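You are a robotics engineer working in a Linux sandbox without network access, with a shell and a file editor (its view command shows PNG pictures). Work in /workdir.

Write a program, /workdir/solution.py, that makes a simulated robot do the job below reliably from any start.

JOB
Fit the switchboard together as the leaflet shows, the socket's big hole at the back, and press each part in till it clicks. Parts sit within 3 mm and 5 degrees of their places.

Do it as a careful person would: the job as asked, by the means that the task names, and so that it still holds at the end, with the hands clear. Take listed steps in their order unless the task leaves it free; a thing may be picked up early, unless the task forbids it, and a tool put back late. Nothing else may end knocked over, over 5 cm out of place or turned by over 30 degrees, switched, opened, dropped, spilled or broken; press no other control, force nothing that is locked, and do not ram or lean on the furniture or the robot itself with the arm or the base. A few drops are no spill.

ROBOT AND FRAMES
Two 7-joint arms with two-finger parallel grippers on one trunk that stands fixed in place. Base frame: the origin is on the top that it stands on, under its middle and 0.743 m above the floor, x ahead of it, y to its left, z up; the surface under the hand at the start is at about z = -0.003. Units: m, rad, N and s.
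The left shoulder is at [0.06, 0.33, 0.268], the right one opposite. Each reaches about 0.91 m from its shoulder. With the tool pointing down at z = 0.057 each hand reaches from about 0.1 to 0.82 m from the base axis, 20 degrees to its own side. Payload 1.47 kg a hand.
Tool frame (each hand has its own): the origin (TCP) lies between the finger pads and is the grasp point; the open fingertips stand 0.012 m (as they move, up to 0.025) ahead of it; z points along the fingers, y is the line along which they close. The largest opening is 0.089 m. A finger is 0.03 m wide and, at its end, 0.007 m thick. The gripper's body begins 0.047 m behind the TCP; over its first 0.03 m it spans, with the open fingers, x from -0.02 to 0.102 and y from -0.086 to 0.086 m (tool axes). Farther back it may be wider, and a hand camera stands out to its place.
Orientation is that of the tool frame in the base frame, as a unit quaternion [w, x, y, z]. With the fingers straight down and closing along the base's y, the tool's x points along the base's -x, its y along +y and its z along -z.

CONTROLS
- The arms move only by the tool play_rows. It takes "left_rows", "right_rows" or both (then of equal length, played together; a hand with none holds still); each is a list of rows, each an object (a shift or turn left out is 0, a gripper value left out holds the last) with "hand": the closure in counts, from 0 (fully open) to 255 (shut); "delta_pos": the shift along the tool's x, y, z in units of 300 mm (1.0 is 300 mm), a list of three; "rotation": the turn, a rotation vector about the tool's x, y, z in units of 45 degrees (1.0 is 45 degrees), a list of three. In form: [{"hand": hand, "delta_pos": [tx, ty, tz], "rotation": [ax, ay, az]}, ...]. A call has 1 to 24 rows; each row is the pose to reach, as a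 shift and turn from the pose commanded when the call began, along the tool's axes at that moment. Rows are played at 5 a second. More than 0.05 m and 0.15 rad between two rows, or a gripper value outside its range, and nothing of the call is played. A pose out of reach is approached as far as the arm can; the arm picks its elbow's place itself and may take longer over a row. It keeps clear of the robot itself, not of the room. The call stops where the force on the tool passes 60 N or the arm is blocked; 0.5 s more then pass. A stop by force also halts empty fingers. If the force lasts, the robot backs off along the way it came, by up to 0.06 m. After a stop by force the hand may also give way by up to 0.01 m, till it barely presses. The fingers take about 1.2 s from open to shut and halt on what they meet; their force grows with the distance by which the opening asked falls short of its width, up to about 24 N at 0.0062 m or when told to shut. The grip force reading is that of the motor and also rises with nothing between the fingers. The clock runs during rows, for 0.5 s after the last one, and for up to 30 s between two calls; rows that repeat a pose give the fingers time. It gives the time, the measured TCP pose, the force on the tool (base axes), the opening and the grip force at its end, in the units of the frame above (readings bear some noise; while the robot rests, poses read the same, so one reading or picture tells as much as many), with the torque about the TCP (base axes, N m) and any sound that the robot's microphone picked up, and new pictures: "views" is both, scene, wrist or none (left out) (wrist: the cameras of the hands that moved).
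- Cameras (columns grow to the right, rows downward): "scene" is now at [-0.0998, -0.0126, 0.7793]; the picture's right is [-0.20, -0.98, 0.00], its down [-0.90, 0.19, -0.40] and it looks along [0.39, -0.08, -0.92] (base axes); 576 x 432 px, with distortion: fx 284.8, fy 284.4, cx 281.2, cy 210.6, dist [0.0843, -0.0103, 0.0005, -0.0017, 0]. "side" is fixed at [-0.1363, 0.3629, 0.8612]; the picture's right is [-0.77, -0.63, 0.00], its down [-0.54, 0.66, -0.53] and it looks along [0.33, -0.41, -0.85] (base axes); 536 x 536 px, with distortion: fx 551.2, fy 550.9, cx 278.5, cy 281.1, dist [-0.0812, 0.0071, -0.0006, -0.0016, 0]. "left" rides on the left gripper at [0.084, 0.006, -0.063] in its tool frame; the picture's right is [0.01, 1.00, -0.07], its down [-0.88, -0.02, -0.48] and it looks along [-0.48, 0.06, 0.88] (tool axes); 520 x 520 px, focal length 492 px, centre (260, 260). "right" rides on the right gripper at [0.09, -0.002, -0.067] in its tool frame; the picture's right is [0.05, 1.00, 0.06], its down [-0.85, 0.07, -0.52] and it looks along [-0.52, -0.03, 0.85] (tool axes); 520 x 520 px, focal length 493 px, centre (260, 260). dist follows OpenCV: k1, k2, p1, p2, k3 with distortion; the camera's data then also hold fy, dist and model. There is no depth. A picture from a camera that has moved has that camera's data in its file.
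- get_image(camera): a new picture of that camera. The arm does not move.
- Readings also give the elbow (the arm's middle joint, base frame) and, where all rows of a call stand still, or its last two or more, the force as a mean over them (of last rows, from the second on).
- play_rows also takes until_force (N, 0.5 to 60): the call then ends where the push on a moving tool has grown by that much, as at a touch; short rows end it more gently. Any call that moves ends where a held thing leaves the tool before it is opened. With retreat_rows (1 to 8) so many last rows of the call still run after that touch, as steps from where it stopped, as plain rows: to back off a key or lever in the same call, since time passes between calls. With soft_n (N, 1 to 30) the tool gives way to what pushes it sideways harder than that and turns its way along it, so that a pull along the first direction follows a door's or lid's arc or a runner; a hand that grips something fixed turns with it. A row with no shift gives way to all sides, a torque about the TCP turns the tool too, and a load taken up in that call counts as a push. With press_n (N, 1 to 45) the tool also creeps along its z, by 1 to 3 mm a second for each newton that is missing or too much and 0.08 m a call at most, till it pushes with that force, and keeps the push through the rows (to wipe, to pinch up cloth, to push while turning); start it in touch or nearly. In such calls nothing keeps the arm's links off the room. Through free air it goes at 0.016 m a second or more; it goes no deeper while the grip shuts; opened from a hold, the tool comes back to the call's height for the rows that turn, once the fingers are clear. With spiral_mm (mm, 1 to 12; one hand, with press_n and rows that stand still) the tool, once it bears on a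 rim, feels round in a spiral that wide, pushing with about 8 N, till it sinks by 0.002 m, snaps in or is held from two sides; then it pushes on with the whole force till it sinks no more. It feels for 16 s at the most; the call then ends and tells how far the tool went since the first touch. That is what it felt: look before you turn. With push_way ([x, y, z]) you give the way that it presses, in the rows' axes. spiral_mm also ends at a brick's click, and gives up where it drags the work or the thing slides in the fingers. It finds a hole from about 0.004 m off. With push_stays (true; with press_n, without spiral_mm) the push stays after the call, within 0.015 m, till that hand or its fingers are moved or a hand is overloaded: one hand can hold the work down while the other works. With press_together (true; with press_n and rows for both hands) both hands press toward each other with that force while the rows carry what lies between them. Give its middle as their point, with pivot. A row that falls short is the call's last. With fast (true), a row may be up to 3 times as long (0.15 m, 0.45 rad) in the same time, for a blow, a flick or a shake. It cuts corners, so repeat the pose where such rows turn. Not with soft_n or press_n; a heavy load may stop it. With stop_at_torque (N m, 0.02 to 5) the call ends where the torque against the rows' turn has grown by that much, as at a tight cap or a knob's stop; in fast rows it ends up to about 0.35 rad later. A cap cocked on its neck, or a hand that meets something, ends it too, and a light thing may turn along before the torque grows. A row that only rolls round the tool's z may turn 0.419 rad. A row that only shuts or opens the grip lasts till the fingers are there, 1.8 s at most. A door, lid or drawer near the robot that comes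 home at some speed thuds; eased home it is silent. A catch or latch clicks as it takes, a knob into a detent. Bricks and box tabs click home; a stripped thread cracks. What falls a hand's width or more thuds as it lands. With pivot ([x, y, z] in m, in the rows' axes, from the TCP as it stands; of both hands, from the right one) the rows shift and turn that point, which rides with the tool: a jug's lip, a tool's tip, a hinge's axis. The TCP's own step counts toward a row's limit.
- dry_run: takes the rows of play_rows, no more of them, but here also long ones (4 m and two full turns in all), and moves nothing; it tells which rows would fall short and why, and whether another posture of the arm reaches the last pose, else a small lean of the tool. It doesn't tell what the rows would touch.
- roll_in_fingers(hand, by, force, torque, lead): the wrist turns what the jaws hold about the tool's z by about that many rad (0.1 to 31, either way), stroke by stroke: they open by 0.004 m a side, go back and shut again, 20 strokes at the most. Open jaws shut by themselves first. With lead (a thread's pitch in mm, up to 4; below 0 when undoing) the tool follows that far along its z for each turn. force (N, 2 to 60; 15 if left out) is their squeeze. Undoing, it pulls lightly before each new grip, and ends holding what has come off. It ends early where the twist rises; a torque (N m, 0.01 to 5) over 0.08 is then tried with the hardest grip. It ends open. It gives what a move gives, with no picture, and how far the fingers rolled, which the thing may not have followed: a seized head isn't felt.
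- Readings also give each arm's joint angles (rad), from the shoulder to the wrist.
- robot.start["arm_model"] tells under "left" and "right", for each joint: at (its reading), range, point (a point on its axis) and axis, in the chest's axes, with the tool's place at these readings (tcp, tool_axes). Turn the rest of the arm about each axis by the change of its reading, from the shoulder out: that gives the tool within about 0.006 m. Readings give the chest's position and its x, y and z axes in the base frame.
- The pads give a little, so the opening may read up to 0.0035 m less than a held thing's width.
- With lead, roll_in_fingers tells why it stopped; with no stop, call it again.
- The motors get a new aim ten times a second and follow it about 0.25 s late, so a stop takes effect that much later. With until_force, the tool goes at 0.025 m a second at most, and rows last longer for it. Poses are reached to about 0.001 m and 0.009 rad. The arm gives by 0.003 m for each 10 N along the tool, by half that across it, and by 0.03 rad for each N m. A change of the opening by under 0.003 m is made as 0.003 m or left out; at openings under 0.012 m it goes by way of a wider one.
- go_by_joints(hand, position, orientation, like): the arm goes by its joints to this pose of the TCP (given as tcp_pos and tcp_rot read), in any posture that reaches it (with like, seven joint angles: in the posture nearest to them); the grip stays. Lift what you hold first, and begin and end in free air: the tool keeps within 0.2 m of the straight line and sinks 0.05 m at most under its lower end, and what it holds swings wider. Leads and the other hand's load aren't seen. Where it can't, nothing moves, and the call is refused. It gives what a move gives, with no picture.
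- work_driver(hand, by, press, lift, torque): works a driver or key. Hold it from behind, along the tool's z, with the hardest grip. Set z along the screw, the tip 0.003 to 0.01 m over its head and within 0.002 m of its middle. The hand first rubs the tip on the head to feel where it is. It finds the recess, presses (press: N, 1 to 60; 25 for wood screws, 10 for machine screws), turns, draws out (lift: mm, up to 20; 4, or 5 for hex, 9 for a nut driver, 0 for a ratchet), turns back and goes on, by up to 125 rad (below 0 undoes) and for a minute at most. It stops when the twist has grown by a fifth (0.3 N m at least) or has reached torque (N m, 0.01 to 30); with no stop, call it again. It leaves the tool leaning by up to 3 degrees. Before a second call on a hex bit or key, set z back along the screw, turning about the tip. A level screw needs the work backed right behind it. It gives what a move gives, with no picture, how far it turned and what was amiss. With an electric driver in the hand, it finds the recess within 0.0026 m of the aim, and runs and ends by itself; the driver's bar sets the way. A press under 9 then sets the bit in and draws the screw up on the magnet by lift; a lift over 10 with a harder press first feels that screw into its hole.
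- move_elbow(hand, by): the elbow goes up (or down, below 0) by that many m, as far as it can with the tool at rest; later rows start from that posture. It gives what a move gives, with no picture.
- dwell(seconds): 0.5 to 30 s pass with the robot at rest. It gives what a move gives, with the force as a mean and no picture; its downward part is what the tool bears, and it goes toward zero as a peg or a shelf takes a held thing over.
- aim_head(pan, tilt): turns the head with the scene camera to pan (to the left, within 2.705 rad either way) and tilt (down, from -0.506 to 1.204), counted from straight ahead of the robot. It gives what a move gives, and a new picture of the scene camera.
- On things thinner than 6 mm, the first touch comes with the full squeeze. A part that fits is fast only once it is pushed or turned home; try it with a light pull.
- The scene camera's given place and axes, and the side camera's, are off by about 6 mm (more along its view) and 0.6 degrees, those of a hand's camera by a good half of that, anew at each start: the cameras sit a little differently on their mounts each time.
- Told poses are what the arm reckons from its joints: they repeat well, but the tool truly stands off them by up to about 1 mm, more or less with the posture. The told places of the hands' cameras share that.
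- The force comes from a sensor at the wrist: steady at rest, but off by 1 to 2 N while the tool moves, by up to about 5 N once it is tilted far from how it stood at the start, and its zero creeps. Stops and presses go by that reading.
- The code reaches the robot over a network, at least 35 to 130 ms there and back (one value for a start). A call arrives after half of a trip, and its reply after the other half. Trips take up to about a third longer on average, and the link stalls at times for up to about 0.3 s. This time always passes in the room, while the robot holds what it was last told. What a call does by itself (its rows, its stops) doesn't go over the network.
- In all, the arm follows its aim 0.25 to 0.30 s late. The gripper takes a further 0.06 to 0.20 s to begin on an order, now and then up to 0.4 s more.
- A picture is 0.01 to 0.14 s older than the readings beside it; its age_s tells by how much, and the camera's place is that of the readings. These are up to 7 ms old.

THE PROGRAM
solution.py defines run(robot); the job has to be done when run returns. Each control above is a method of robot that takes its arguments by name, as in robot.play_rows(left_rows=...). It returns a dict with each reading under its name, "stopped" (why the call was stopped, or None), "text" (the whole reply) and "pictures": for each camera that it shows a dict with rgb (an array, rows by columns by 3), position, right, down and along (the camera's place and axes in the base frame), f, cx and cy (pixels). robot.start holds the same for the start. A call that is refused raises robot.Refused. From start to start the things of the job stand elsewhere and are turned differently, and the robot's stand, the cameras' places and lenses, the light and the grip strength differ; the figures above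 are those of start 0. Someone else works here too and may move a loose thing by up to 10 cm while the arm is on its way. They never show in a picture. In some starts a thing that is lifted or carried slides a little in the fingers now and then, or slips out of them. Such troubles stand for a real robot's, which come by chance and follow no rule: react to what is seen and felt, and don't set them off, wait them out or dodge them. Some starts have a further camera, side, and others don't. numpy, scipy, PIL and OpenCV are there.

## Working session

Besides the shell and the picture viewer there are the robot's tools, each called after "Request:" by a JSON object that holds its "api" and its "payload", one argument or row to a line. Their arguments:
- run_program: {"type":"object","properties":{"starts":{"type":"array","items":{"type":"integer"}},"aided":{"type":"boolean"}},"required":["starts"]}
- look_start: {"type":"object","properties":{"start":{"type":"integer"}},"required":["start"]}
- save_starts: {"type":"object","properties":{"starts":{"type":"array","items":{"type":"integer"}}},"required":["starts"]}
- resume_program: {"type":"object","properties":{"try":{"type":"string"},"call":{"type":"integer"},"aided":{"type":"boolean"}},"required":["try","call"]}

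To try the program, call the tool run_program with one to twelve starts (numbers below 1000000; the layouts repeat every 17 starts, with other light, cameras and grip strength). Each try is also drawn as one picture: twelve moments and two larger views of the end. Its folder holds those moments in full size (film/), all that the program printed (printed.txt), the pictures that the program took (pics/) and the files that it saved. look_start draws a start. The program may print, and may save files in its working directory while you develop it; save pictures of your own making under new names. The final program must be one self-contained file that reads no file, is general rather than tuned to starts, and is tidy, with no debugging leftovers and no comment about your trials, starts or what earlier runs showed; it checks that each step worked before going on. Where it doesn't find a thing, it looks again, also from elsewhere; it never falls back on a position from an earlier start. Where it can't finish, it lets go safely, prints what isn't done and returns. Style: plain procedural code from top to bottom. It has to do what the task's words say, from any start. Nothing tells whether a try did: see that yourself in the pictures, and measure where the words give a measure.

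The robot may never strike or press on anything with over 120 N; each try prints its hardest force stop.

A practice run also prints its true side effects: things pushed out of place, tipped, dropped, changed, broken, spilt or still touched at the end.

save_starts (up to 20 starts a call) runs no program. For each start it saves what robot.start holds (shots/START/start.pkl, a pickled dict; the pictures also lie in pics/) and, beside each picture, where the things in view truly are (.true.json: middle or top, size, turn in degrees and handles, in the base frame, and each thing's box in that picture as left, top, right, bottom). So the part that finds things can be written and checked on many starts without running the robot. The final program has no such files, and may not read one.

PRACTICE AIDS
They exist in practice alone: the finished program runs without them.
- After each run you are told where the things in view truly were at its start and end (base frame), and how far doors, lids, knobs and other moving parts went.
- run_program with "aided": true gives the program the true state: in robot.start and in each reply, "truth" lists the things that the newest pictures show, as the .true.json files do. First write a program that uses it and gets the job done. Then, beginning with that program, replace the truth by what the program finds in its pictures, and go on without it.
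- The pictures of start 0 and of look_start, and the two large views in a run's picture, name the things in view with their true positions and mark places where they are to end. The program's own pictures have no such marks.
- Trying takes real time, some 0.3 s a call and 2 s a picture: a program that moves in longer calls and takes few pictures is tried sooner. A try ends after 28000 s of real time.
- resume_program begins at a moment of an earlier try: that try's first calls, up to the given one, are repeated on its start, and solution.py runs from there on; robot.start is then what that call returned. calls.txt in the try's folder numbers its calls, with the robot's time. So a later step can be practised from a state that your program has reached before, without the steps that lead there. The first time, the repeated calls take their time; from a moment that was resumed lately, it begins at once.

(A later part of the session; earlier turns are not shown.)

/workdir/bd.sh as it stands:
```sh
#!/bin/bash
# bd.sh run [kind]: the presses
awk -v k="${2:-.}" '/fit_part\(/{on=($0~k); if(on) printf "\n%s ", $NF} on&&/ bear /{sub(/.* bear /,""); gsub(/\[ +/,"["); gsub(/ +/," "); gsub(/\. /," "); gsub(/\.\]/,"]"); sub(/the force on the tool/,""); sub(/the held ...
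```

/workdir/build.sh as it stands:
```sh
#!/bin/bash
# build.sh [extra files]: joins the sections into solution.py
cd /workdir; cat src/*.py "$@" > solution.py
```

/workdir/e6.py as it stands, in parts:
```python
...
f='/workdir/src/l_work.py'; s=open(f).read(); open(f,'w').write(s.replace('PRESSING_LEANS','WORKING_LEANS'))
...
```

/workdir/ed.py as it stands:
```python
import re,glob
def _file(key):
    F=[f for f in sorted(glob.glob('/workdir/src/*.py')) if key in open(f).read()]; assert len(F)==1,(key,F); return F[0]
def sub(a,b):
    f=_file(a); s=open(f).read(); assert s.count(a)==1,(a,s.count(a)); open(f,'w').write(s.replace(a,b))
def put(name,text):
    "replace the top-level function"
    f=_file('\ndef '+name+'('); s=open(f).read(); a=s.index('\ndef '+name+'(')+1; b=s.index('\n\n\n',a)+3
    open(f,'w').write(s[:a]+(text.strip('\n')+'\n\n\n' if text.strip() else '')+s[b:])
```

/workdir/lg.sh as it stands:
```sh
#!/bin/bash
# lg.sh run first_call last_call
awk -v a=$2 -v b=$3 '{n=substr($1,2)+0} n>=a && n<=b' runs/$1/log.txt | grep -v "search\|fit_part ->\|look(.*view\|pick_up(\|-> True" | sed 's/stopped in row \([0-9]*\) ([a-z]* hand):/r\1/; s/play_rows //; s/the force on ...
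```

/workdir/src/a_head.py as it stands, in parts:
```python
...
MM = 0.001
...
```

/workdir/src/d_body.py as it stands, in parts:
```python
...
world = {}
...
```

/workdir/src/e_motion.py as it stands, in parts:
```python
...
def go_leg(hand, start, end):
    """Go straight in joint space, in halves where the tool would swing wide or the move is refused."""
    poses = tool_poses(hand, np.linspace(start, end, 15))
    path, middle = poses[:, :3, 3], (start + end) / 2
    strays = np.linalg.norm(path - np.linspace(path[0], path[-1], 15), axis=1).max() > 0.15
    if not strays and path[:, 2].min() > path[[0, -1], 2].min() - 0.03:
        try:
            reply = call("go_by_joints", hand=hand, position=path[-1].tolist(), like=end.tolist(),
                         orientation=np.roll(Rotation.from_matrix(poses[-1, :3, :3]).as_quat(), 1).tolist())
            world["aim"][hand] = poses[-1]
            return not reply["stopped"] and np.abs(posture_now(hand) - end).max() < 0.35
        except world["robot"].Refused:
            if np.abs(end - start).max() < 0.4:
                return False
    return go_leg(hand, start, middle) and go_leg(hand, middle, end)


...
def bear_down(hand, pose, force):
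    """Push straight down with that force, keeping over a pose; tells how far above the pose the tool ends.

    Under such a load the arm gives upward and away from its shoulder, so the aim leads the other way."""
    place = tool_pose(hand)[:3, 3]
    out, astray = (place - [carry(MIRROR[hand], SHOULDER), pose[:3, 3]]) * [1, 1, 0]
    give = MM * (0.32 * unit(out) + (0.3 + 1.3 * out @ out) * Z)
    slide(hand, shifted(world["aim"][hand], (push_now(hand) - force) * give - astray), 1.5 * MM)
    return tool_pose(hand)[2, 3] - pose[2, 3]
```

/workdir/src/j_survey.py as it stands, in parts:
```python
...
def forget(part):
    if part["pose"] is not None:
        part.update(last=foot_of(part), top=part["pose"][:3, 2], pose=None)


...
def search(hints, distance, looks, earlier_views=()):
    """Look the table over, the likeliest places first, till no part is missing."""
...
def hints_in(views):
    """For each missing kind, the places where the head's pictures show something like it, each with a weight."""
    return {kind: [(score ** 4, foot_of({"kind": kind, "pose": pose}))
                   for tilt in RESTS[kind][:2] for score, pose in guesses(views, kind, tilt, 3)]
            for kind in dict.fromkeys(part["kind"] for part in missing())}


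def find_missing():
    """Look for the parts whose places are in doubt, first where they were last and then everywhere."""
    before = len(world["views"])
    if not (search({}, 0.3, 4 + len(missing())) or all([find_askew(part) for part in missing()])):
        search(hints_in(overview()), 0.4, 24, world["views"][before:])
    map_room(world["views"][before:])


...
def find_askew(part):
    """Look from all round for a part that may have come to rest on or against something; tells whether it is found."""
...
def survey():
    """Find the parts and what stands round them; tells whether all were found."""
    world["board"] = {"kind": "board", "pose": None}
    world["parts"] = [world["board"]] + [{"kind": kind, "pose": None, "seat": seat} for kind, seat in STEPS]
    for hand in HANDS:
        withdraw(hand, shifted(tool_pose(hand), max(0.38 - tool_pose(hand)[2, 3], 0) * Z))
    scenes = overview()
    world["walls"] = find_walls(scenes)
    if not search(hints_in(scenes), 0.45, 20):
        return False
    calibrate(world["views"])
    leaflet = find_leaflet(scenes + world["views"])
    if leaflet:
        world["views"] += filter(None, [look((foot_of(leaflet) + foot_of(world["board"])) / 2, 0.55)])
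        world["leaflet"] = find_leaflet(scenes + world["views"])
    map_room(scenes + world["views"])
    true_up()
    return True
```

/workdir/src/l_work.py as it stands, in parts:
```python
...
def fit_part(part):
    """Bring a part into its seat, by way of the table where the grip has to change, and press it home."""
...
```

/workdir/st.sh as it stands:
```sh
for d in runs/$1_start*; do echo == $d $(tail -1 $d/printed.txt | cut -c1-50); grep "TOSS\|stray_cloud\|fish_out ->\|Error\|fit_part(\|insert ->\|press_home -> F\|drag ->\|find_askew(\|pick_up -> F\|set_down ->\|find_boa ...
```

Request:
{"api": "run_program", "payload": {
  "starts": [41,43,14,10]
}}

```text
start 41: the program ran to its end; ended at 795 s after 426 calls; force stops 0; side effects: none; picture: runs/029_start41/film.png
truly, at the start (base frame, m): switchboard back middle [0.216, 0.03, 0.014], turned -80.0 degrees; socket module middle [0.26, -0.148, 0.013], turned -141.0 degrees; switch module middle [0.089, -0.003, 0.009], turned -125.0 degrees; switch module middle [0.226, -0.229, 0.009], turned 104.0 degrees; pilot light module middle [0.093, 0.239, 0.009], turned 120.0 degrees; dimmer module middle [0.241, 0.281, 0.009], turned -105.0 degrees; cover plate middle [0.36, -0.055, 0.002], turned -88.0 degrees; dimmer knob middle [0.373, -0.283, 0.005], turned 144.0 degrees; switchboard leaflet middle [0.519, 0.02, 0.123], turned -93.0 degrees; green ledger middle [0.342, 0.473, 0.023], turned -129.0 degrees
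truly, at the end (base frame, m): switchboard back middle [0.215, 0.027, 0.014], turned -80.0 degrees; socket module middle [0.206, 0.075, 0.026], turned -80.0 degrees; switch module middle [0.216, 0.014, 0.027], turned -80.0 degrees; switch module middle [0.213, 0.039, 0.027], turned -80.0 degrees; pilot light module middle [0.22, -0.01, 0.027], turned -80.0 degrees; dimmer module middle [0.225, -0.034, 0.03], turned -80.0 degrees; cover plate middle [0.215, 0.027, 0.036], turned -80.0 degrees; dimmer knob middle [0.225, -0.034, 0.05], turned -26.0 degrees
The switchboard is fitted together.

start 43: the program ran to its end; ended at 704 s after 381 calls; force stops 0; side effects: none; picture: runs/029_start43/film.png
truly, at the start (base frame, m): switchboard back middle [0.401, -0.335, 0.01], turned 98.0 degrees; socket module middle [0.141, -0.444, 0.009], turned 144.0 degrees; switch module middle [0.277, -0.377, 0.005], turned 19.0 degrees; switch module middle [0.423, -0.615, 0.005], turned -166.0 degrees; pilot light module middle [0.15, -0.129, 0.005], turned 33.0 degrees; dimmer module middle [0.4, -0.122, 0.005], turned 49.0 degrees; cover plate middle [0.498, -0.297, -0.002], turned -91.0 degrees; dimmer knob middle [0.379, -0.528, 0.001], turned 89.0 degrees; green ledger middle [0.484, 0.211, 0.102], turned -133.0 degrees; switchboard leaflet middle [0.663, -0.211, 0.126], turned -95.0 degrees
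truly, at the end (base frame, m): switchboard back middle [0.391, -0.335, 0.01], turned 101.0 degrees; socket module middle [0.4, -0.385, 0.022], turned 100.0 degrees; switch module middle [0.388, -0.323, 0.023], turned 99.0 degrees; switch module middle [0.393, -0.348, 0.023], turned 101.0 degrees; pilot light module middle [0.384, -0.298, 0.023], turned 100.0 degrees; dimmer module middle [0.379, -0.274, 0.027], turned 101.0 degrees; cover plate middle [0.391, -0.335, 0.032], turned 101.0 degrees; dimmer knob middle [0.379, -0.273, 0.046], turned 125.0 degrees
The switchboard is fitted together.

start 14: the program ran to its end; ended at 678 s after 346 calls; force stops 0; side effects: none; picture: runs/029_start14/film.png
truly, at the start (base frame, m): switchboard back middle [0.162, -0.071, 0.012], turned -79.0 degrees; socket module middle [0.273, -0.283, 0.011], turned -115.0 degrees; switch module middle [0.308, -0.1, 0.007], turned 140.0 degrees; switch module middle [0.281, -0.166, 0.007], turned -78.0 degrees; pilot light module middle [0.187, 0.086, 0.007], turned -9.0 degrees; dimmer module middle [0.237, 0.286, 0.008], turned 134.0 degrees; cover plate middle [0.326, 0.04, 0.001], turned -90.0 degrees; dimmer knob middle [0.174, -0.202, 0.004], turned -95.0 degrees; switchboard leaflet middle [0.508, 0.023, 0.137], turned -90.0 degrees; black ledger middle [0.379, -0.473, 0.075], turned 70.0 degrees
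truly, at the end (base frame, m): switchboard back middle [0.162, -0.071, 0.012], turned -79.0 degrees; socket module middle [0.153, -0.028, 0.022], turned -79.0 degrees; switch module middle [0.164, -0.082, 0.023], turned 101.0 degrees; switch module middle [0.16, -0.06, 0.023], turned -79.0 degrees; pilot light module middle [0.168, -0.103, 0.023], turned -78.0 degrees; dimmer module middle [0.172, -0.125, 0.026], turned -78.0 degrees; cover plate middle [0.162, -0.071, 0.031], turned -79.0 degrees; dimmer knob middle [0.172, -0.125, 0.043], turned 75.0 degrees
The switchboard is fitted together.

start 10: the program ran to its end; ended at 704 s after 391 calls; force stops 0; side effects: none; picture: runs/029_start10/film.png
truly, at the start (base frame, m): switchboard back middle [0.305, -0.083, 0.006], turned -146.0 degrees; socket module middle [0.176, -0.287, 0.005], turned -88.0 degrees; switch module middle [0.116, 0.06, 0.001], turned 89.0 degrees; switch module middle [0.34, -0.258, 0.001], turned -91.0 degrees; pilot light module middle [0.11, -0.07, 0.001], turned 22.0 degrees; dimmer module middle [0.35, 0.09, 0.002], turned -29.0 degrees; cover plate middle [0.434, -0.381, -0.005], turned -82.0 degrees; dimmer knob middle [0.152, -0.089, -0.002], turned 14.0 degrees; switchboard leaflet middle [0.589, -0.007, 0.121], turned -87.0 degrees; black ledger middle [0.472, -0.625, 0.061], turned 6.0 degrees
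truly, at the end (base frame, m): switchboard back middle [0.305, -0.084, 0.006], turned -146.0 degrees; socket module middle [0.343, -0.058, 0.017], turned -146.0 degrees; switch module middle [0.296, -0.091, 0.018], turned -145.0 degrees; switch module middle [0.314, -0.077, 0.018], turned -146.0 degrees; pilot light module middle [0.276, -0.104, 0.018], turned -146.0 degrees; dimmer module middle [0.257, -0.116, 0.021], turned -146.0 degrees; cover plate middle [0.305, -0.084, 0.026], turned -146.0 degrees; dimmer knob middle [0.257, -0.116, 0.039], turned -137.0 degrees
The switchboard is fitted together.
```

```bash
cd /workdir && ./bd.sh 029_start43; for s in 41 14 10; do ./bd.sh 029_start$s "cover|pilot"; done
```

```text
fit_part(socket) 16 [-0 0.3 1.4] F [0 -1 12] gap 15.7 | 26 [0.8 0.2 0.3] F [-1 -5 19] gap 16.1 * | -0 [0.2 -0.2 0.3] F [2 -1 7] gap 15.7 | 
fit_part(switch) 16 [-0.1 1.3 6.5] F [-1 -2 8] gap 16.4 | 26 [0.7 5.2 0 ] F [-5 -2 22] gap 13.6 * | -0 [0.9 0.6 0.5] F [-1 4 9] gap 13.3 | 
fit_part(switch) 16 [0.2 3.9 7.2] F [-0 -2 7] gap 16.4 | 26 [0.2 3.8 0 ] F [-1 -1 18] gap 16.8 * | -0 [0.2 1.2 0.2] F [-0 5 8] gap 16.4 | 
light) 16 [-0 2 8.2] F [1 -4 8] gap 16.4 | 26 [0.1 4.6 0.6] F [-0 -5 19] gap 11.5 * | -0 [0.2 3.5 0.6] F [-1 5 9] gap 13.6 | 
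fit_part(dimmer) 16 [1.4 -0.4 7.2] F [-1 -3 11] gap 16.8 | 26 [1.6 2.7 0.3] F [-2 -0 19] gap 16.4 * | 0 [0.8 1 1 ] F [1 1 3] gap 15.7 | 
fit_part(cover) 16 [0.1 3 0.9] F [-3 -1 11] gap 49.3 | 26 [-0 2.9 0.9] F [0 4 28] gap 48.3 | 35 [0.2 2.3 -0.2] F [-1 7 32] gap 52.2 | 43 [-0.2 1.7 1.1] F [1 1 5] gap 45.1 * LEFT| -0 [0.2 -1.3 2.1] F [0 0 -0] gap 48.6 | 
fit_part(knob) 16 [-0.2 1.5 1.1] F [-1 -1 9] gap 0.0 * | -0 [0 0.7 1.3] F [-1 2 13] gap 0.0 | 

light) 16 [1.4 -1.4 6.9] F [-1 0 8] gap 16.1 | 26 [2 -1.3 4 ] F [-0 -2 33] gap 16.9 | 36 [1.1 -1.3 -1.2] F [-4 1 21] gap 16.1 * | 0 [0.6 0.1 -0.5] F [1 -2 10] gap 12.5 | 
fit_part(cover) 16 [0.4 -0.4 0.9] F [-0 -1 13] gap 48.9 | 26 [1 -1.7 0.7] F [2 -2 28] gap 46.8 | 36 [1 -1.2 0.3] F [1 -3 32] gap 49.1 | 44 [0.8 -1.6 -2.1] F [-0 -6 40] gap 54.1 * | 0 [1.3 0.8 0.4] F [2 -1 4] gap 44.7 LEFT| 

light) 16 [-1.5 0 4.4] F [2 2 11] gap 15.7 | 26 [-1.7 0.3 -0.7] F [3 2 16] gap 15.9 * | -0 [-1.2 -0 -0.5] F [1 3 3] gap 15.7 | 
fit_part(cover) 16 [1.3 -1.2 0.8] F [-1 -2 16] gap 40.9 | 26 [1.6 -0.8 0.5] F [-1 -2 22] gap 40.0 | 35 [1.4 -0.9 0.2] F [-0 -3 32] gap 41.2 | 43 [1.5 -1 -1.4] F [0 -3 39] gap 44.7 * | -0 [1.8 -0.8 -0 ] F [-0 1 2] gap 40.9 LEFT| 

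light) 16 [1.7 0 8.2] F [-3 -5 7] gap 16.7 | 26 [3.1 -0.5 1.9] F [-8 -8 16] gap 11.5 | 35 [3.7 2.2 -0.6] F [-6 -5 28] gap 18.4 * | 0 [2.3 1 0.1] F [4 -1 15] gap 12.8 | 
fit_part(cover) 16 [0.6 0.2 2.6] F [-2 2 13] gap 36.7 | 26 [1 0.1 0.2] F [-1 1 24] gap 47.2 | 35 [1 0.2 2.1] F [-1 1 35] gap 38.0 | 43 [1 0.6 -2.1] F [-3 2 35] gap 52.0 * | 0 [0.1 -0.3 -0.6] F [4 2 11] gap 48.8 | 
```

```bash
cd /workdir && python - <<'EOF'
from ed import *
sub('* give - astray), 1.5 * MM)','* give - astray), 1.5 * MM, still=2)')
import glob,collections,re
C=collections.Counter(); n=0
for d in sorted(glob.glob('runs/01[2-8]_*')+glob.glob('runs/02[479]_*')):
    try: lines=open(d+'/log.txt').readlines()
    except: continue
    n+=1
    for l in lines:
        if 'fit_part(' in l: kind=l.split('fit_part(')[1][:3]
        if ('go_by_joints' in l and 'held thing' in l) or 'thud' in l: C[kind,'thud' in l]+=1
        if 'find_askew(' in l: C['askew',kind]+=1
print(n,C)
EOF
```

```text
40 Counter({('swi', False): 3, ('cov', False): 3, ('pil', False): 1, ('askew', 'cov'): 1, ('swi', True): 1, ('askew', 'swi'): 1})
```

```bash
cd /workdir && python - <<'EOF'
from ed import *
sub('''    if not search(hints_in(scenes), 0.45, 20):
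        return False
''','''    if not search(hints_in(scenes), 0.45, 16):
        for part in world["parts"]:
            forget(part)
        if not search(hints_in(scenes), 0.3, 30):
            return False
''')
EOF
./build.sh dbg.py; python -c "import solution"; rm -rf src_bak3; cp -r src src_bak3
cat > ck.py <<'EOF'
import sys,glob,re
for d in sorted(glob.glob('runs/%s_start*'%sys.argv[1])): print(d, [f.split('/')[-1] for f in glob.glob(d+'/*')]); break
EOF
python ck.py 029
```

```text
runs/029_start10 ['log.txt', 'film', 'calls.txt', 'solution.py', 'printed.txt', 'pics', 'log.pkl', 'film.png']
```

Request:
{"api": "run_program", "payload": {
  "starts": [52,53,54,55,56,57,58,59,60,61,62,63]
}}

```text
start 52: the program ran to its end; ended at 948 s after 461 calls; force stops 0; side effects: none; picture: runs/030_start52/film.png
truly, at the start (base frame, m): switchboard back middle [0.305, -0.21, 0.011], turned -73.0 degrees; socket module middle [0.19, -0.418, 0.01], turned -153.0 degrees; switch module middle [0.371, -0.057, 0.006], turned 77.0 degrees; switch module middle [0.433, -0.401, 0.006], turned 68.0 degrees; pilot light module middle [0.429, 0.047, 0.006], turned 171.0 degrees; dimmer module middle [0.262, 0.019, 0.006], turned -91.0 degrees; cover plate middle [0.414, -0.265, -0.001], turned -94.0 degrees; dimmer knob middle [0.262, -0.379, 0.002], turned -112.0 degrees; switchboard leaflet middle [0.591, -0.105, 0.128], turned -94.0 degrees; black ledger middle [0.32, -0.701, 0.021], turned -134.0 degrees; green ledger middle [0.396, 0.323, 0.021], turned -56.0 degrees
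truly, at the end (base frame, m): switchboard back middle [0.307, -0.209, 0.011], turned -74.0 degrees; socket module middle [0.294, -0.163, 0.022], turned -73.0 degrees; switch module middle [0.304, -0.197, 0.023], turned -75.0 degrees; switch module middle [0.311, -0.22, 0.023], turned -73.0 degrees; pilot light module middle [0.317, -0.243, 0.023], turned -73.0 degrees; dimmer module middle [0.262, 0.019, 0.006], turned -91.0 degrees; cover plate middle [0.414, -0.265, -0.001], turned -94.0 degrees; dimmer knob middle [0.262, -0.379, 0.002], turned -112.0 degrees
Not fitted: pilot light, dimmer, cover, knob

start 53: the program ran to its end; ended at 726 s after 423 calls; force stops 0; side effects: none; picture: runs/030_start53/film.png
truly, at the start (base frame, m): switchboard back middle [0.247, -0.265, 0.01], turned 104.0 degrees; socket module middle [0.231, 0.006, 0.009], turned 26.0 degrees; switch module middle [0.215, -0.068, 0.005], turned 47.0 degrees; switch module middle [0.44, -0.38, 0.005], turned 50.0 degrees; pilot light module middle [0.26, 0.133, 0.005], turned -129.0 degrees; dimmer module middle [0.407, 0.056, 0.005], turned 76.0 degrees; cover plate middle [0.339, -0.095, -0.001], turned -103.0 degrees; dimmer knob middle [0.448, -0.219, 0.001], turned 136.0 degrees; switchboard leaflet middle [0.563, 0.003, 0.125], turned -90.0 degrees; black ledger middle [0.449, -0.565, 0.064], turned -39.0 degrees
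truly, at the end (base frame, m): switchboard back middle [0.247, -0.265, 0.01], turned 104.0 degrees; socket module middle [0.249, 0.021, 0.009], turned 60.0 degrees; switch module middle [0.215, -0.068, 0.005], turned 47.0 degrees; switch module middle [0.44, -0.38, 0.005], turned 50.0 degrees; pilot light module middle [0.26, 0.133, 0.005], turned -129.0 degrees; dimmer module middle [0.407, 0.056, 0.005], turned 76.0 degrees; cover plate middle [0.339, -0.095, -0.001], turned -103.0 degrees; dimmer knob middle [0.448, -0.219, 0.001], turned 136.0 degrees
Not fitted: socket, switch, switch, pilot light, dimmer, cover, knob

start 54: the program ran to its end; ended at 572 s after 307 calls; force stops 0; side effects: none; picture: runs/030_start54/film.png
truly, at the start (base frame, m): switchboard back middle [0.132, 0.152, 0.012], turned -90.0 degrees; socket module middle [0.24, -0.023, 0.011], turned -172.0 degrees; switch module middle [0.126, -0.097, 0.006], turned -107.0 degrees; switch module middle [0.248, -0.291, 0.006], turned -120.0 degrees; pilot light module middle [0.214, 0.139, 0.006], turned -147.0 degrees; dimmer module middle [0.203, -0.161, 0.007], turned 2.0 degrees; cover plate middle [0.355, -0.03, 0.0], turned -85.0 degrees; dimmer knob middle [0.05, -0.227, 0.003], turned -94.0 degrees; switchboard leaflet middle [0.514, -0.034, 0.139], turned -91.0 degrees; green ledger middle [0.355, 0.417, 0.021], turned -96.0 degrees
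truly, at the end (base frame, m): switchboard back middle [0.131, 0.153, 0.012], turned -91.0 degrees; socket module middle [0.132, 0.201, 0.023], turned -90.0 degrees; switch module middle [0.131, 0.165, 0.024], turned -91.0 degrees; switch module middle [0.131, 0.141, 0.024], turned -91.0 degrees; pilot light module middle [0.13, 0.118, 0.023], turned -91.0 degrees; dimmer module middle [0.13, 0.094, 0.027], turned -91.0 degrees; cover plate middle [0.131, 0.153, 0.032], turned -91.0 degrees; dimmer knob middle [0.13, 0.094, 0.045], turned -13.0 degrees
The switchboard is fitted together.

start 55: the program ran to its end; ended at 754 s after 409 calls; force stops 0; side effects: none; picture: runs/030_start55/film.png
truly, at the start (base frame, m): switchboard back middle [0.355, -0.196, 0.01], turned -94.0 degrees; socket module middle [0.263, -0.394, 0.009], turned 9.0 degrees; switch module middle [0.244, -0.257, 0.004], turned 119.0 degrees; switch module middle [0.176, -0.193, 0.004], turned 52.0 degrees; pilot light module middle [0.174, -0.008, 0.004], turned -42.0 degrees; dimmer module middle [0.339, -0.022, 0.005], turned 97.0 degrees; cover plate middle [0.506, -0.111, -0.002], turned 93.0 degrees; dimmer knob middle [0.262, -0.298, 0.001], turned -29.0 degrees; switchboard leaflet middle [0.666, -0.31, 0.121], turned -93.0 degrees; black ledger middle [0.449, -0.767, 0.017], turned -103.0 degrees; green ledger middle [0.438, 0.319, 0.017], turned -78.0 degrees
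truly, at the end (base frame, m): switchboard back middle [0.354, -0.196, 0.01], turned -94.0 degrees; socket module middle [0.358, -0.147, 0.021], turned -94.0 degrees; switch module middle [0.353, -0.208, 0.022], turned -94.0 degrees; switch module middle [0.355, -0.184, 0.022], turned -94.0 degrees; pilot light module middle [0.351, -0.233, 0.022], turned -94.0 degrees; dimmer module middle [0.349, -0.257, 0.025], turned -94.0 degrees; cover plate middle [0.354, -0.196, 0.031], turned 86.0 degrees; dimmer knob middle [0.349, -0.257, 0.045], turned -162.0 degrees
The switchboard is fitted together.

start 56: the program ran to its end; ended at 689 s after 357 calls; force stops 0; side effects: none; picture: runs/030_start56/film.png
truly, at the start (base frame, m): switchboard back middle [0.286, -0.099, 0.007], turned -156.0 degrees; socket module middle [0.218, 0.153, 0.006], turned -157.0 degrees; switch module middle [0.099, 0.165, 0.002], turned -77.0 degrees; switch module middle [0.418, -0.025, 0.002], turned 73.0 degrees; pilot light module middle [0.437, -0.096, 0.002], turned -95.0 degrees; dimmer module middle [0.253, 0.065, 0.003], turned -99.0 degrees; cover plate middle [0.295, -0.253, -0.004], turned 10.0 degrees; dimmer knob middle [0.299, -0.326, -0.001], turned -151.0 degrees; switchboard leaflet middle [0.57, 0.032, 0.121], turned -87.0 degrees; black ledger middle [0.389, -0.432, 0.017], turned -72.0 degrees
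truly, at the end (base frame, m): switchboard back middle [0.285, -0.104, 0.007], turned -157.0 degrees; socket module middle [0.327, -0.086, 0.018], turned -157.0 degrees; switch module middle [0.275, -0.108, 0.019], turned -157.0 degrees; switch module middle [0.296, -0.1, 0.019], turned -158.0 degrees; pilot light module middle [0.254, -0.117, 0.019], turned -157.0 degrees; dimmer module middle [0.233, -0.126, 0.022], turned -157.0 degrees; cover plate middle [0.285, -0.104, 0.027], turned 23.0 degrees; dimmer knob middle [0.233, -0.126, 0.04], turned -125.0 degrees
The switchboard is fitted together.

start 57: the program ran to its end; ended at 724 s after 394 calls; force stops 0; side effects: none; picture: runs/030_start57/film.png
truly, at the start (base frame, m): switchboard back middle [0.24, -0.142, 0.008], turned -82.0 degrees; socket module middle [0.187, -0.372, 0.007], turned 27.0 degrees; switch module middle [0.408, 0.096, 0.002], turned -85.0 degrees; switch module middle [0.416, -0.327, 0.002], turned 135.0 degrees; pilot light module middle [0.119, -0.161, 0.002], turned 161.0 degrees; dimmer module middle [0.209, 0.025, 0.003], turned 70.0 degrees; cover plate middle [0.326, -0.054, -0.004], turned -85.0 degrees; dimmer knob middle [0.208, -0.279, -0.001], turned -1.0 degrees; switchboard leaflet middle [0.574, -0.065, 0.118], turned -80.0 degrees; black ledger middle [0.437, -0.618, 0.015], turned -87.0 degrees
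truly, at the end (base frame, m): switchboard back middle [0.24, -0.143, 0.008], turned -82.0 degrees; socket module middle [0.233, -0.095, 0.019], turned -81.0 degrees; switch module middle [0.238, -0.131, 0.02], turned -82.0 degrees; switch module middle [0.241, -0.155, 0.02], turned -82.0 degrees; pilot light module middle [0.245, -0.179, 0.02], turned -82.0 degrees; dimmer module middle [0.248, -0.202, 0.023], turned -82.0 degrees; cover plate middle [0.24, -0.143, 0.029], turned -82.0 degrees; dimmer knob middle [0.248, -0.202, 0.042], turned -144.0 degrees
The switchboard is fitted together.

start 58: the program ran to its end; ended at 708 s after 374 calls; force stops 0; side effects: none; picture: runs/030_start58/film.png
truly, at the start (base frame, m): switchboard back middle [0.216, 0.03, 0.014], turned -80.0 degrees; socket module middle [0.26, -0.148, 0.013], turned -141.0 degrees; switch module middle [0.089, -0.003, 0.009], turned -125.0 degrees; switch module middle [0.226, -0.229, 0.009], turned 104.0 degrees; pilot light module middle [0.093, 0.239, 0.009], turned 120.0 degrees; dimmer module middle [0.241, 0.281, 0.009], turned -105.0 degrees; cover plate middle [0.36, -0.055, 0.002], turned -88.0 degrees; dimmer knob middle [0.373, -0.283, 0.005], turned 144.0 degrees; switchboard leaflet middle [0.519, 0.02, 0.123], turned -93.0 degrees; green ledger middle [0.342, 0.473, 0.023], turned -129.0 degrees
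truly, at the end (base frame, m): switchboard back middle [0.214, 0.03, 0.014], turned -80.0 degrees; socket module middle [0.205, 0.078, 0.026], turned -80.0 degrees; switch module middle [0.216, 0.018, 0.027], turned -79.0 degrees; switch module middle [0.211, 0.042, 0.027], turned -80.0 degrees; pilot light module middle [0.22, -0.007, 0.027], turned -80.0 degrees; dimmer module middle [0.225, -0.031, 0.03], turned -79.0 degrees; cover plate middle [0.214, 0.03, 0.036], turned -80.0 degrees; dimmer knob middle [0.225, -0.031, 0.05], turned 51.0 degrees
The switchboard is fitted together.

start 59: the program ran to its end; ended at 1052 s after 575 calls; force stops 0; side effects: none; picture: runs/030_start59/film.png
truly, at the start (base frame, m): switchboard back middle [0.15, -0.031, 0.008], turned -105.0 degrees; socket module middle [0.031, -0.094, 0.007], turned 30.0 degrees; switch module middle [0.236, 0.111, 0.003], turned -93.0 degrees; switch module middle [0.116, -0.218, 0.003], turned -8.0 degrees; pilot light module middle [0.32, 0.204, 0.003], turned -94.0 degrees; dimmer module middle [0.15, 0.21, 0.003], turned -6.0 degrees; cover plate middle [0.329, -0.102, -0.004], turned -87.0 degrees; dimmer knob middle [0.185, -0.258, -0.001], turned 148.0 degrees; switchboard leaflet middle [0.493, -0.072, 0.121], turned -88.0 degrees; green ledger middle [0.342, 0.465, 0.065], turned 104.0 degrees; black ledger middle [0.303, -0.445, 0.065], turned 20.0 degrees
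truly, at the end (base frame, m): switchboard back middle [0.15, -0.03, 0.008], turned -105.0 degrees; socket module middle [0.163, 0.017, 0.019], turned -105.0 degrees; switch module middle [0.153, -0.018, 0.02], turned -105.0 degrees; switch module middle [0.147, -0.042, 0.021], turned -105.0 degrees; pilot light module middle [0.141, -0.065, 0.02], turned -105.0 degrees; dimmer module middle [0.135, -0.089, 0.024], turned -106.0 degrees; cover plate middle [0.15, -0.03, 0.029], turned -105.0 degrees; dimmer knob middle [0.135, -0.089, 0.042], turned -4.0 degrees
The switchboard is fitted together.

start 60: the program ran to its end; ended at 639 s after 351 calls; force stops 0; side effects: none; picture: runs/030_start60/film.png
truly, at the start (base frame, m): switchboard back middle [0.401, -0.335, 0.01], turned 98.0 degrees; socket module middle [0.141, -0.444, 0.009], turned 144.0 degrees; switch module middle [0.277, -0.377, 0.005], turned 19.0 degrees; switch module middle [0.423, -0.615, 0.005], turned -166.0 degrees; pilot light module middle [0.15, -0.129, 0.005], turned 33.0 degrees; dimmer module middle [0.4, -0.122, 0.005], turned 49.0 degrees; cover plate middle [0.498, -0.297, -0.002], turned -91.0 degrees; dimmer knob middle [0.379, -0.528, 0.001], turned 89.0 degrees; green ledger middle [0.484, 0.211, 0.102], turned -133.0 degrees; switchboard leaflet middle [0.663, -0.211, 0.126], turned -95.0 degrees; black ledger middle [0.577, -0.775, 0.102], turned -106.0 degrees
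truly, at the end (base frame, m): switchboard back middle [0.396, -0.334, 0.01], turned 99.0 degrees; socket module middle [0.404, -0.384, 0.022], turned 99.0 degrees; switch module middle [0.398, -0.347, 0.023], turned 99.0 degrees; switch module middle [0.394, -0.322, 0.023], turned 99.0 degrees; pilot light module middle [0.39, -0.297, 0.023], turned -81.0 degrees; dimmer module middle [0.386, -0.272, 0.027], turned 99.0 degrees; cover plate middle [0.396, -0.334, 0.032], turned 99.0 degrees; dimmer knob middle [0.386, -0.272, 0.046], turned 132.0 degrees
The switchboard is fitted together.

start 61: the program ran to its end; ended at 721 s after 393 calls; force stops 0; side effects: none; picture: runs/030_start61/film.png
truly, at the start (base frame, m): switchboard back middle [0.305, -0.083, 0.006], turned -146.0 degrees; socket module middle [0.175, -0.287, 0.005], turned -88.0 degrees; switch module middle [0.116, 0.06, 0.001], turned 89.0 degrees; switch module middle [0.34, -0.258, 0.001], turned -91.0 degrees; pilot light module middle [0.11, -0.07, 0.001], turned 22.0 degrees; dimmer module middle [0.35, 0.09, 0.002], turned -29.0 degrees; cover plate middle [0.434, -0.381, -0.005], turned -82.0 degrees; dimmer knob middle [0.152, -0.089, -0.002], turned 14.0 degrees; switchboard leaflet middle [0.589, -0.007, 0.121], turned -87.0 degrees; black ledger middle [0.471, -0.625, 0.061], turned 6.0 degrees
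truly, at the end (base frame, m): switchboard back middle [0.305, -0.083, 0.006], turned -146.0 degrees; socket module middle [0.344, -0.057, 0.017], turned -146.0 degrees; switch module middle [0.295, -0.089, 0.018], turned -146.0 degrees; switch module middle [0.315, -0.076, 0.018], turned -146.0 degrees; pilot light module middle [0.276, -0.102, 0.018], turned -146.0 degrees; dimmer module middle [0.257, -0.115, 0.021], turned -146.0 degrees; cover plate middle [0.305, -0.083, 0.026], turned -146.0 degrees; dimmer knob middle [0.257, -0.115, 0.039], turned -154.0 degrees
The switchboard is fitted together.

start 62: the program ran to its end; ended at 771 s after 408 calls; force stops 0; side effects: none; picture: runs/030_start62/film.png
truly, at the start (base frame, m): switchboard back middle [0.233, -0.19, 0.014], turned -75.0 degrees; socket module middle [0.216, -0.361, 0.013], turned 124.0 degrees; switch module middle [0.376, 0.202, 0.009], turned -158.0 degrees; switch module middle [0.351, -0.181, 0.009], turned -12.0 degrees; pilot light module middle [0.227, 0.016, 0.009], turned 142.0 degrees; dimmer module middle [0.442, 0.176, 0.009], turned 61.0 degrees; cover plate middle [0.377, -0.004, 0.002], turned 88.0 degrees; dimmer knob middle [0.275, -0.325, 0.005], turned 134.0 degrees; switchboard leaflet middle [0.549, -0.196, 0.133], turned -101.0 degrees; green ledger middle [0.435, 0.421, 0.021], turned -41.0 degrees
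truly, at the end (base frame, m): switchboard back middle [0.138, -0.172, 0.014], turned -61.0 degrees; socket module middle [0.114, -0.129, 0.025], turned -61.0 degrees; switch module middle [0.132, -0.161, 0.026], turned -61.0 degrees; switch module middle [0.144, -0.182, 0.026], turned -62.0 degrees; pilot light module middle [0.155, -0.204, 0.026], turned 119.0 degrees; dimmer module middle [0.167, -0.225, 0.03], turned -62.0 degrees; cover plate middle [0.138, -0.172, 0.035], turned 119.0 degrees; dimmer knob middle [0.167, -0.225, 0.049], turned -22.0 degrees
The switchboard is fitted together.

start 63: the program ran to its end; ended at 710 s after 368 calls; force stops 0; side effects: none; picture: runs/030_start63/film.png
truly, at the start (base frame, m): switchboard back middle [0.191, -0.018, 0.011], turned -95.0 degrees; socket module middle [0.328, -0.213, 0.01], turned 144.0 degrees; switch module middle [0.22, 0.145, 0.006], turned 55.0 degrees; switch module middle [0.194, -0.176, 0.006], turned 118.0 degrees; pilot light module middle [0.323, 0.154, 0.006], turned 6.0 degrees; dimmer module middle [0.083, 0.188, 0.007], turned 127.0 degrees; cover plate middle [0.334, -0.009, 0.0], turned 82.0 degrees; dimmer knob middle [0.131, 0.056, 0.003], turned -90.0 degrees; switchboard leaflet middle [0.512, -0.034, 0.123], turned -96.0 degrees; green ledger middle [0.413, 0.465, 0.066], turned -112.0 degrees
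truly, at the end (base frame, m): switchboard back middle [0.191, -0.018, 0.011], turned -94.0 degrees; socket module middle [0.194, 0.03, 0.023], turned -94.0 degrees; switch module middle [0.192, -0.006, 0.023], turned -94.0 degrees; switch module middle [0.19, -0.029, 0.023], turned -94.0 degrees; pilot light module middle [0.188, -0.053, 0.023], turned -94.0 degrees; dimmer module middle [0.186, -0.076, 0.027], turned -94.0 degrees; cover plate middle [0.191, -0.018, 0.032], turned 86.0 degrees; dimmer knob middle [0.186, -0.076, 0.045], turned -21.0 degrees
The switchboard is fitted together.
```

```bash
cd /workdir && ./st.sh 030 600 | grep -A1 "start5[23]"; grep calibrate runs/030_start5[23]/log.txt | cut -c1-150; n=$(grep "press_home(pilot" runs/030_start52/log.txt | head -1 | sed 's/^\[\([0-9]*\).*/\1/'); ./lg.sh 030_start52 $n $((n+45)) 110 | grep -v "find_board\|look_in_seat ->\|adopt\|look(" | head -20; echo; ./lg.sh 030_start53 52 100 110 | grep -v "find_board\|look_in_seat\|look(\|feel_in\| ! " | head -28
```

```text
== runs/030_start52 Not fitted: pilot light, dimmer, cover, knob
53 #(socket);77 insert:T;90 #(switch);111 insert:T;125 #(switch);137 pick_up:F;161 set_down:T;183 insert:T;211 press_home:F;219 #(pilot light);238 set_down:T;259 insert:T;274 press_home:F;290 find_askew(pilot light);305 askew 5 0.55 [ 0.317 -0.242 0.006] tilt 0;320 askew 5 0.63 [ 0.317 -0.243 0.006] tilt 0;335 askew 5 0.65 [ 0.318 -0.243 0.007] tilt 1;
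--
== runs/030_start53 Not fitted: socket, switch, switch, pilot light, d
42 #(socket);74 insert:F;74 set_down:F;74 set_down:F;74 set_down:F;81 set_down:T;99 insert:F;99 set_down:F;106 set_down:T;124 insert:F;124 set_down:F;124 set_down:F;124 set_down:F;131 set_down:T;149 insert:F;149 set_down:F;149 set_down:F;149 set_down:F;156 set_down:T;174 insert:F;174 set_down:F;174 set_down:F;174 set_down:F;181 set_down:T;199 insert:F;199 set_down:F;199 set_down:F;199 set_down:F;206 set_down:T;224 insert:F;224 set_down:F;224 set_down:F;224 set_down:F;231 set_down:T;249 insert:F;249 set_down:F;249 set_down:F;249 set_down:F;256 set_down:T;279 insert:F;279 set_down:F;279 set_down
runs/030_start52/log.txt:[27 71]   calibrate 5 table -0.0006 scale 1.0113 [0. 0. 0.] [1.  3.8 0.9]
runs/030_start52/log.txt:[52 127]     calibrate 12 table -0.0053 scale 1.0135 [-4.6  0.5 -1.6] [1.2 3.4 5.1]
runs/030_start53/log.txt:[16 37]   calibrate 2 table 0.0058 scale 0.9556 [0. 0. 0.] [-0.  -0.1  1.6]
runs/030_start53/log.txt:[41 89]     calibrate 9 table 0.0011 scale 0.9832 [ 2.9 -2.  -7.3] [ 1.2  3.4 -6.4]
[259 514] press_home(pilot light, 3)
[262 517] track v45 board 4 m0.90 mm [-0.1 -1. 0.4] deg [ 0. 0. -0.1] 
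[262 517] track v45 pilot light 1 m0.87 mm [ 0.5 -0.1 -0.6] deg [ 5.2 -0.3 0.3] 
[262 517] height_in_seat(view45, pilot light) -> 0.0069
[265 524] ! {'uf': 5} r9 F [0.3229, -0.2468, 0.0719] [-0.6, -0.3, 0.4] 0.0157 
[265 524] lower(right, [ 0.3222 -0.2471 0.0609], 5, 0.0020) -> 0.0110
[266 526] bear 16 [-0.1 -1.2 7.4] F [-0. 2. 8.] gap 16.0 
[267 530] bear 26 [ 0.1 -3.2 4.2] F [-1. 7. 24.] gap 15.1 
[268 532] ! {} snap [0.3178, -0.2483, 0.0633] [1.8, 2.5, 26.6] 0.0132 
[268 532] bear 35 [-0.1 -4.5 -0.6] F [-2. 2. 27.] gap 13.2 * 
[269 535] bear -0 [ 0.5 -1.4 -0.4] F [-1. -6. 12.] gap 12.9 
[270 536] ! {} r3 the held thing left [0.3198, -0.2488, 0.0842] [-0.4, -0.5, 0.2] 0.016 
[274 540] track v46 board 4 m0.90 mm [-2.6 -1.8 0.2] deg [ 0. 0. -0.9] 
[274 540] track v46 pilot light 1 m0.82 mm [ 0. -3.1 -4.6] deg [ 2.4 -2.7 -0.4] 
[274 540] height_in_seat(view46, pilot light) -> None
[274 540] press_home -> False
[278 546] track v47 board 4 m0.80 mm [ 0. -0. 0.] deg [0. 0. 0.] 
[278 546] look_in_seat(view47, pilot light)
[281 551] track v48 knob 1 m0.97 mm [-0.3 -0.3 -0.1] deg [0. 0. 0.2] 
[287 558] track v50 knob 1 m0.92 mm [ 0.2 0.1 -0. ] deg [ 0. 0. -0.] 

[53 115] insert(left, [ 0.2597 -0.3139 0.0129])
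[56 119] track v14 socket 1 m0.55 mm [ 0. -0.1 0.6] deg [-0. 0.6 0. ] 
[56 119] track v14 board 1 m0.86 mm [ 2. -1.7 -0.3] deg [ 0. 0. -0.1] 
[58 124] lower(left, [ 0.262 -0.3162 0.0503]) -> 0.0195
[61 126] track v15 socket 1 m0.57 mm [ 0.3 0.4 -0.5] deg [0.2 0. 0.1] 
[61 126] track v15 board 1 m0.85 mm [ 0.2 0.2 -0.1] deg [0. 0. 0.1] 
[63 130] lower(left, [ 0.262 -0.3157 0.0499]) -> 0.0201
[66 133] track v16 socket 1 m0.57 mm [-2.1 0.4 1.3] deg [ 0.1 -0.9 0.2] 
[66 133] track v16 board 1 m0.84 mm [-0.4 -0.1 0. ] deg [ 0. 0. -0.] 
[68 138] lower(left, [ 0.2626 -0.3138 0.0512]) -> 0.0186
[71 140] track v17 socket 1 m0.56 mm [-0.1 -0. 0. ] deg [-0.1 0. -0.1] 
[71 140] track v17 board 1 m0.85 mm [-0.1 -0.1 0. ] deg [0. 0. 0.] 
[73 144] lower(left, [ 0.2633 -0.3168 0.0512]) -> 0.0189
[74 145] insert -> False
[74 145] set_down(left, [ 0.37 -0.34 0.0011], [ 0.37 -0.34 0.0011], [ 0.37 -0.34 0.0011])
[74 145] carry_over(left, [12], False) -> None
[74 145] set_down -> False
[74 145] set_down(left, [ 0.37 -0.44 0.0011], [ 0.37 -0.44 0.0011], [ 0.37 -0.44 0.0011])
[74 145] carry_over(left, [12], False) -> None
[74 145] set_down -> False
[74 145] set_down(left, [ 0.55 -0.34 0.0011], [ 0.55 -0.34 0.0011], [ 0.55 -0.34 0.0011])
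[74 145] carry_over(left, [12], False) -> None
[74 145] set_down -> False
[74 145] set_down(left, [0.27 0.02 0.0011], [0.27 0.02 0.0011], [0.27 0.02 0.0011])
[77 149] track v18 socket 1 m0.56 mm [ 1.8 0.3 -0.9] deg [0.2 0.9 0.1] 
[79 154] lower(left, [0.2703 0.02 0.0378], 4) -> 0.0006
[85 163] track v19 board 1 m0.91 mm [ 0. -0. 0.2] deg [ 0. 0. -0.] 
[88 167] track v20 switch 1 m0.88 mm [ -3. -12. 0.] deg [-0. 0. -0.1] 
```

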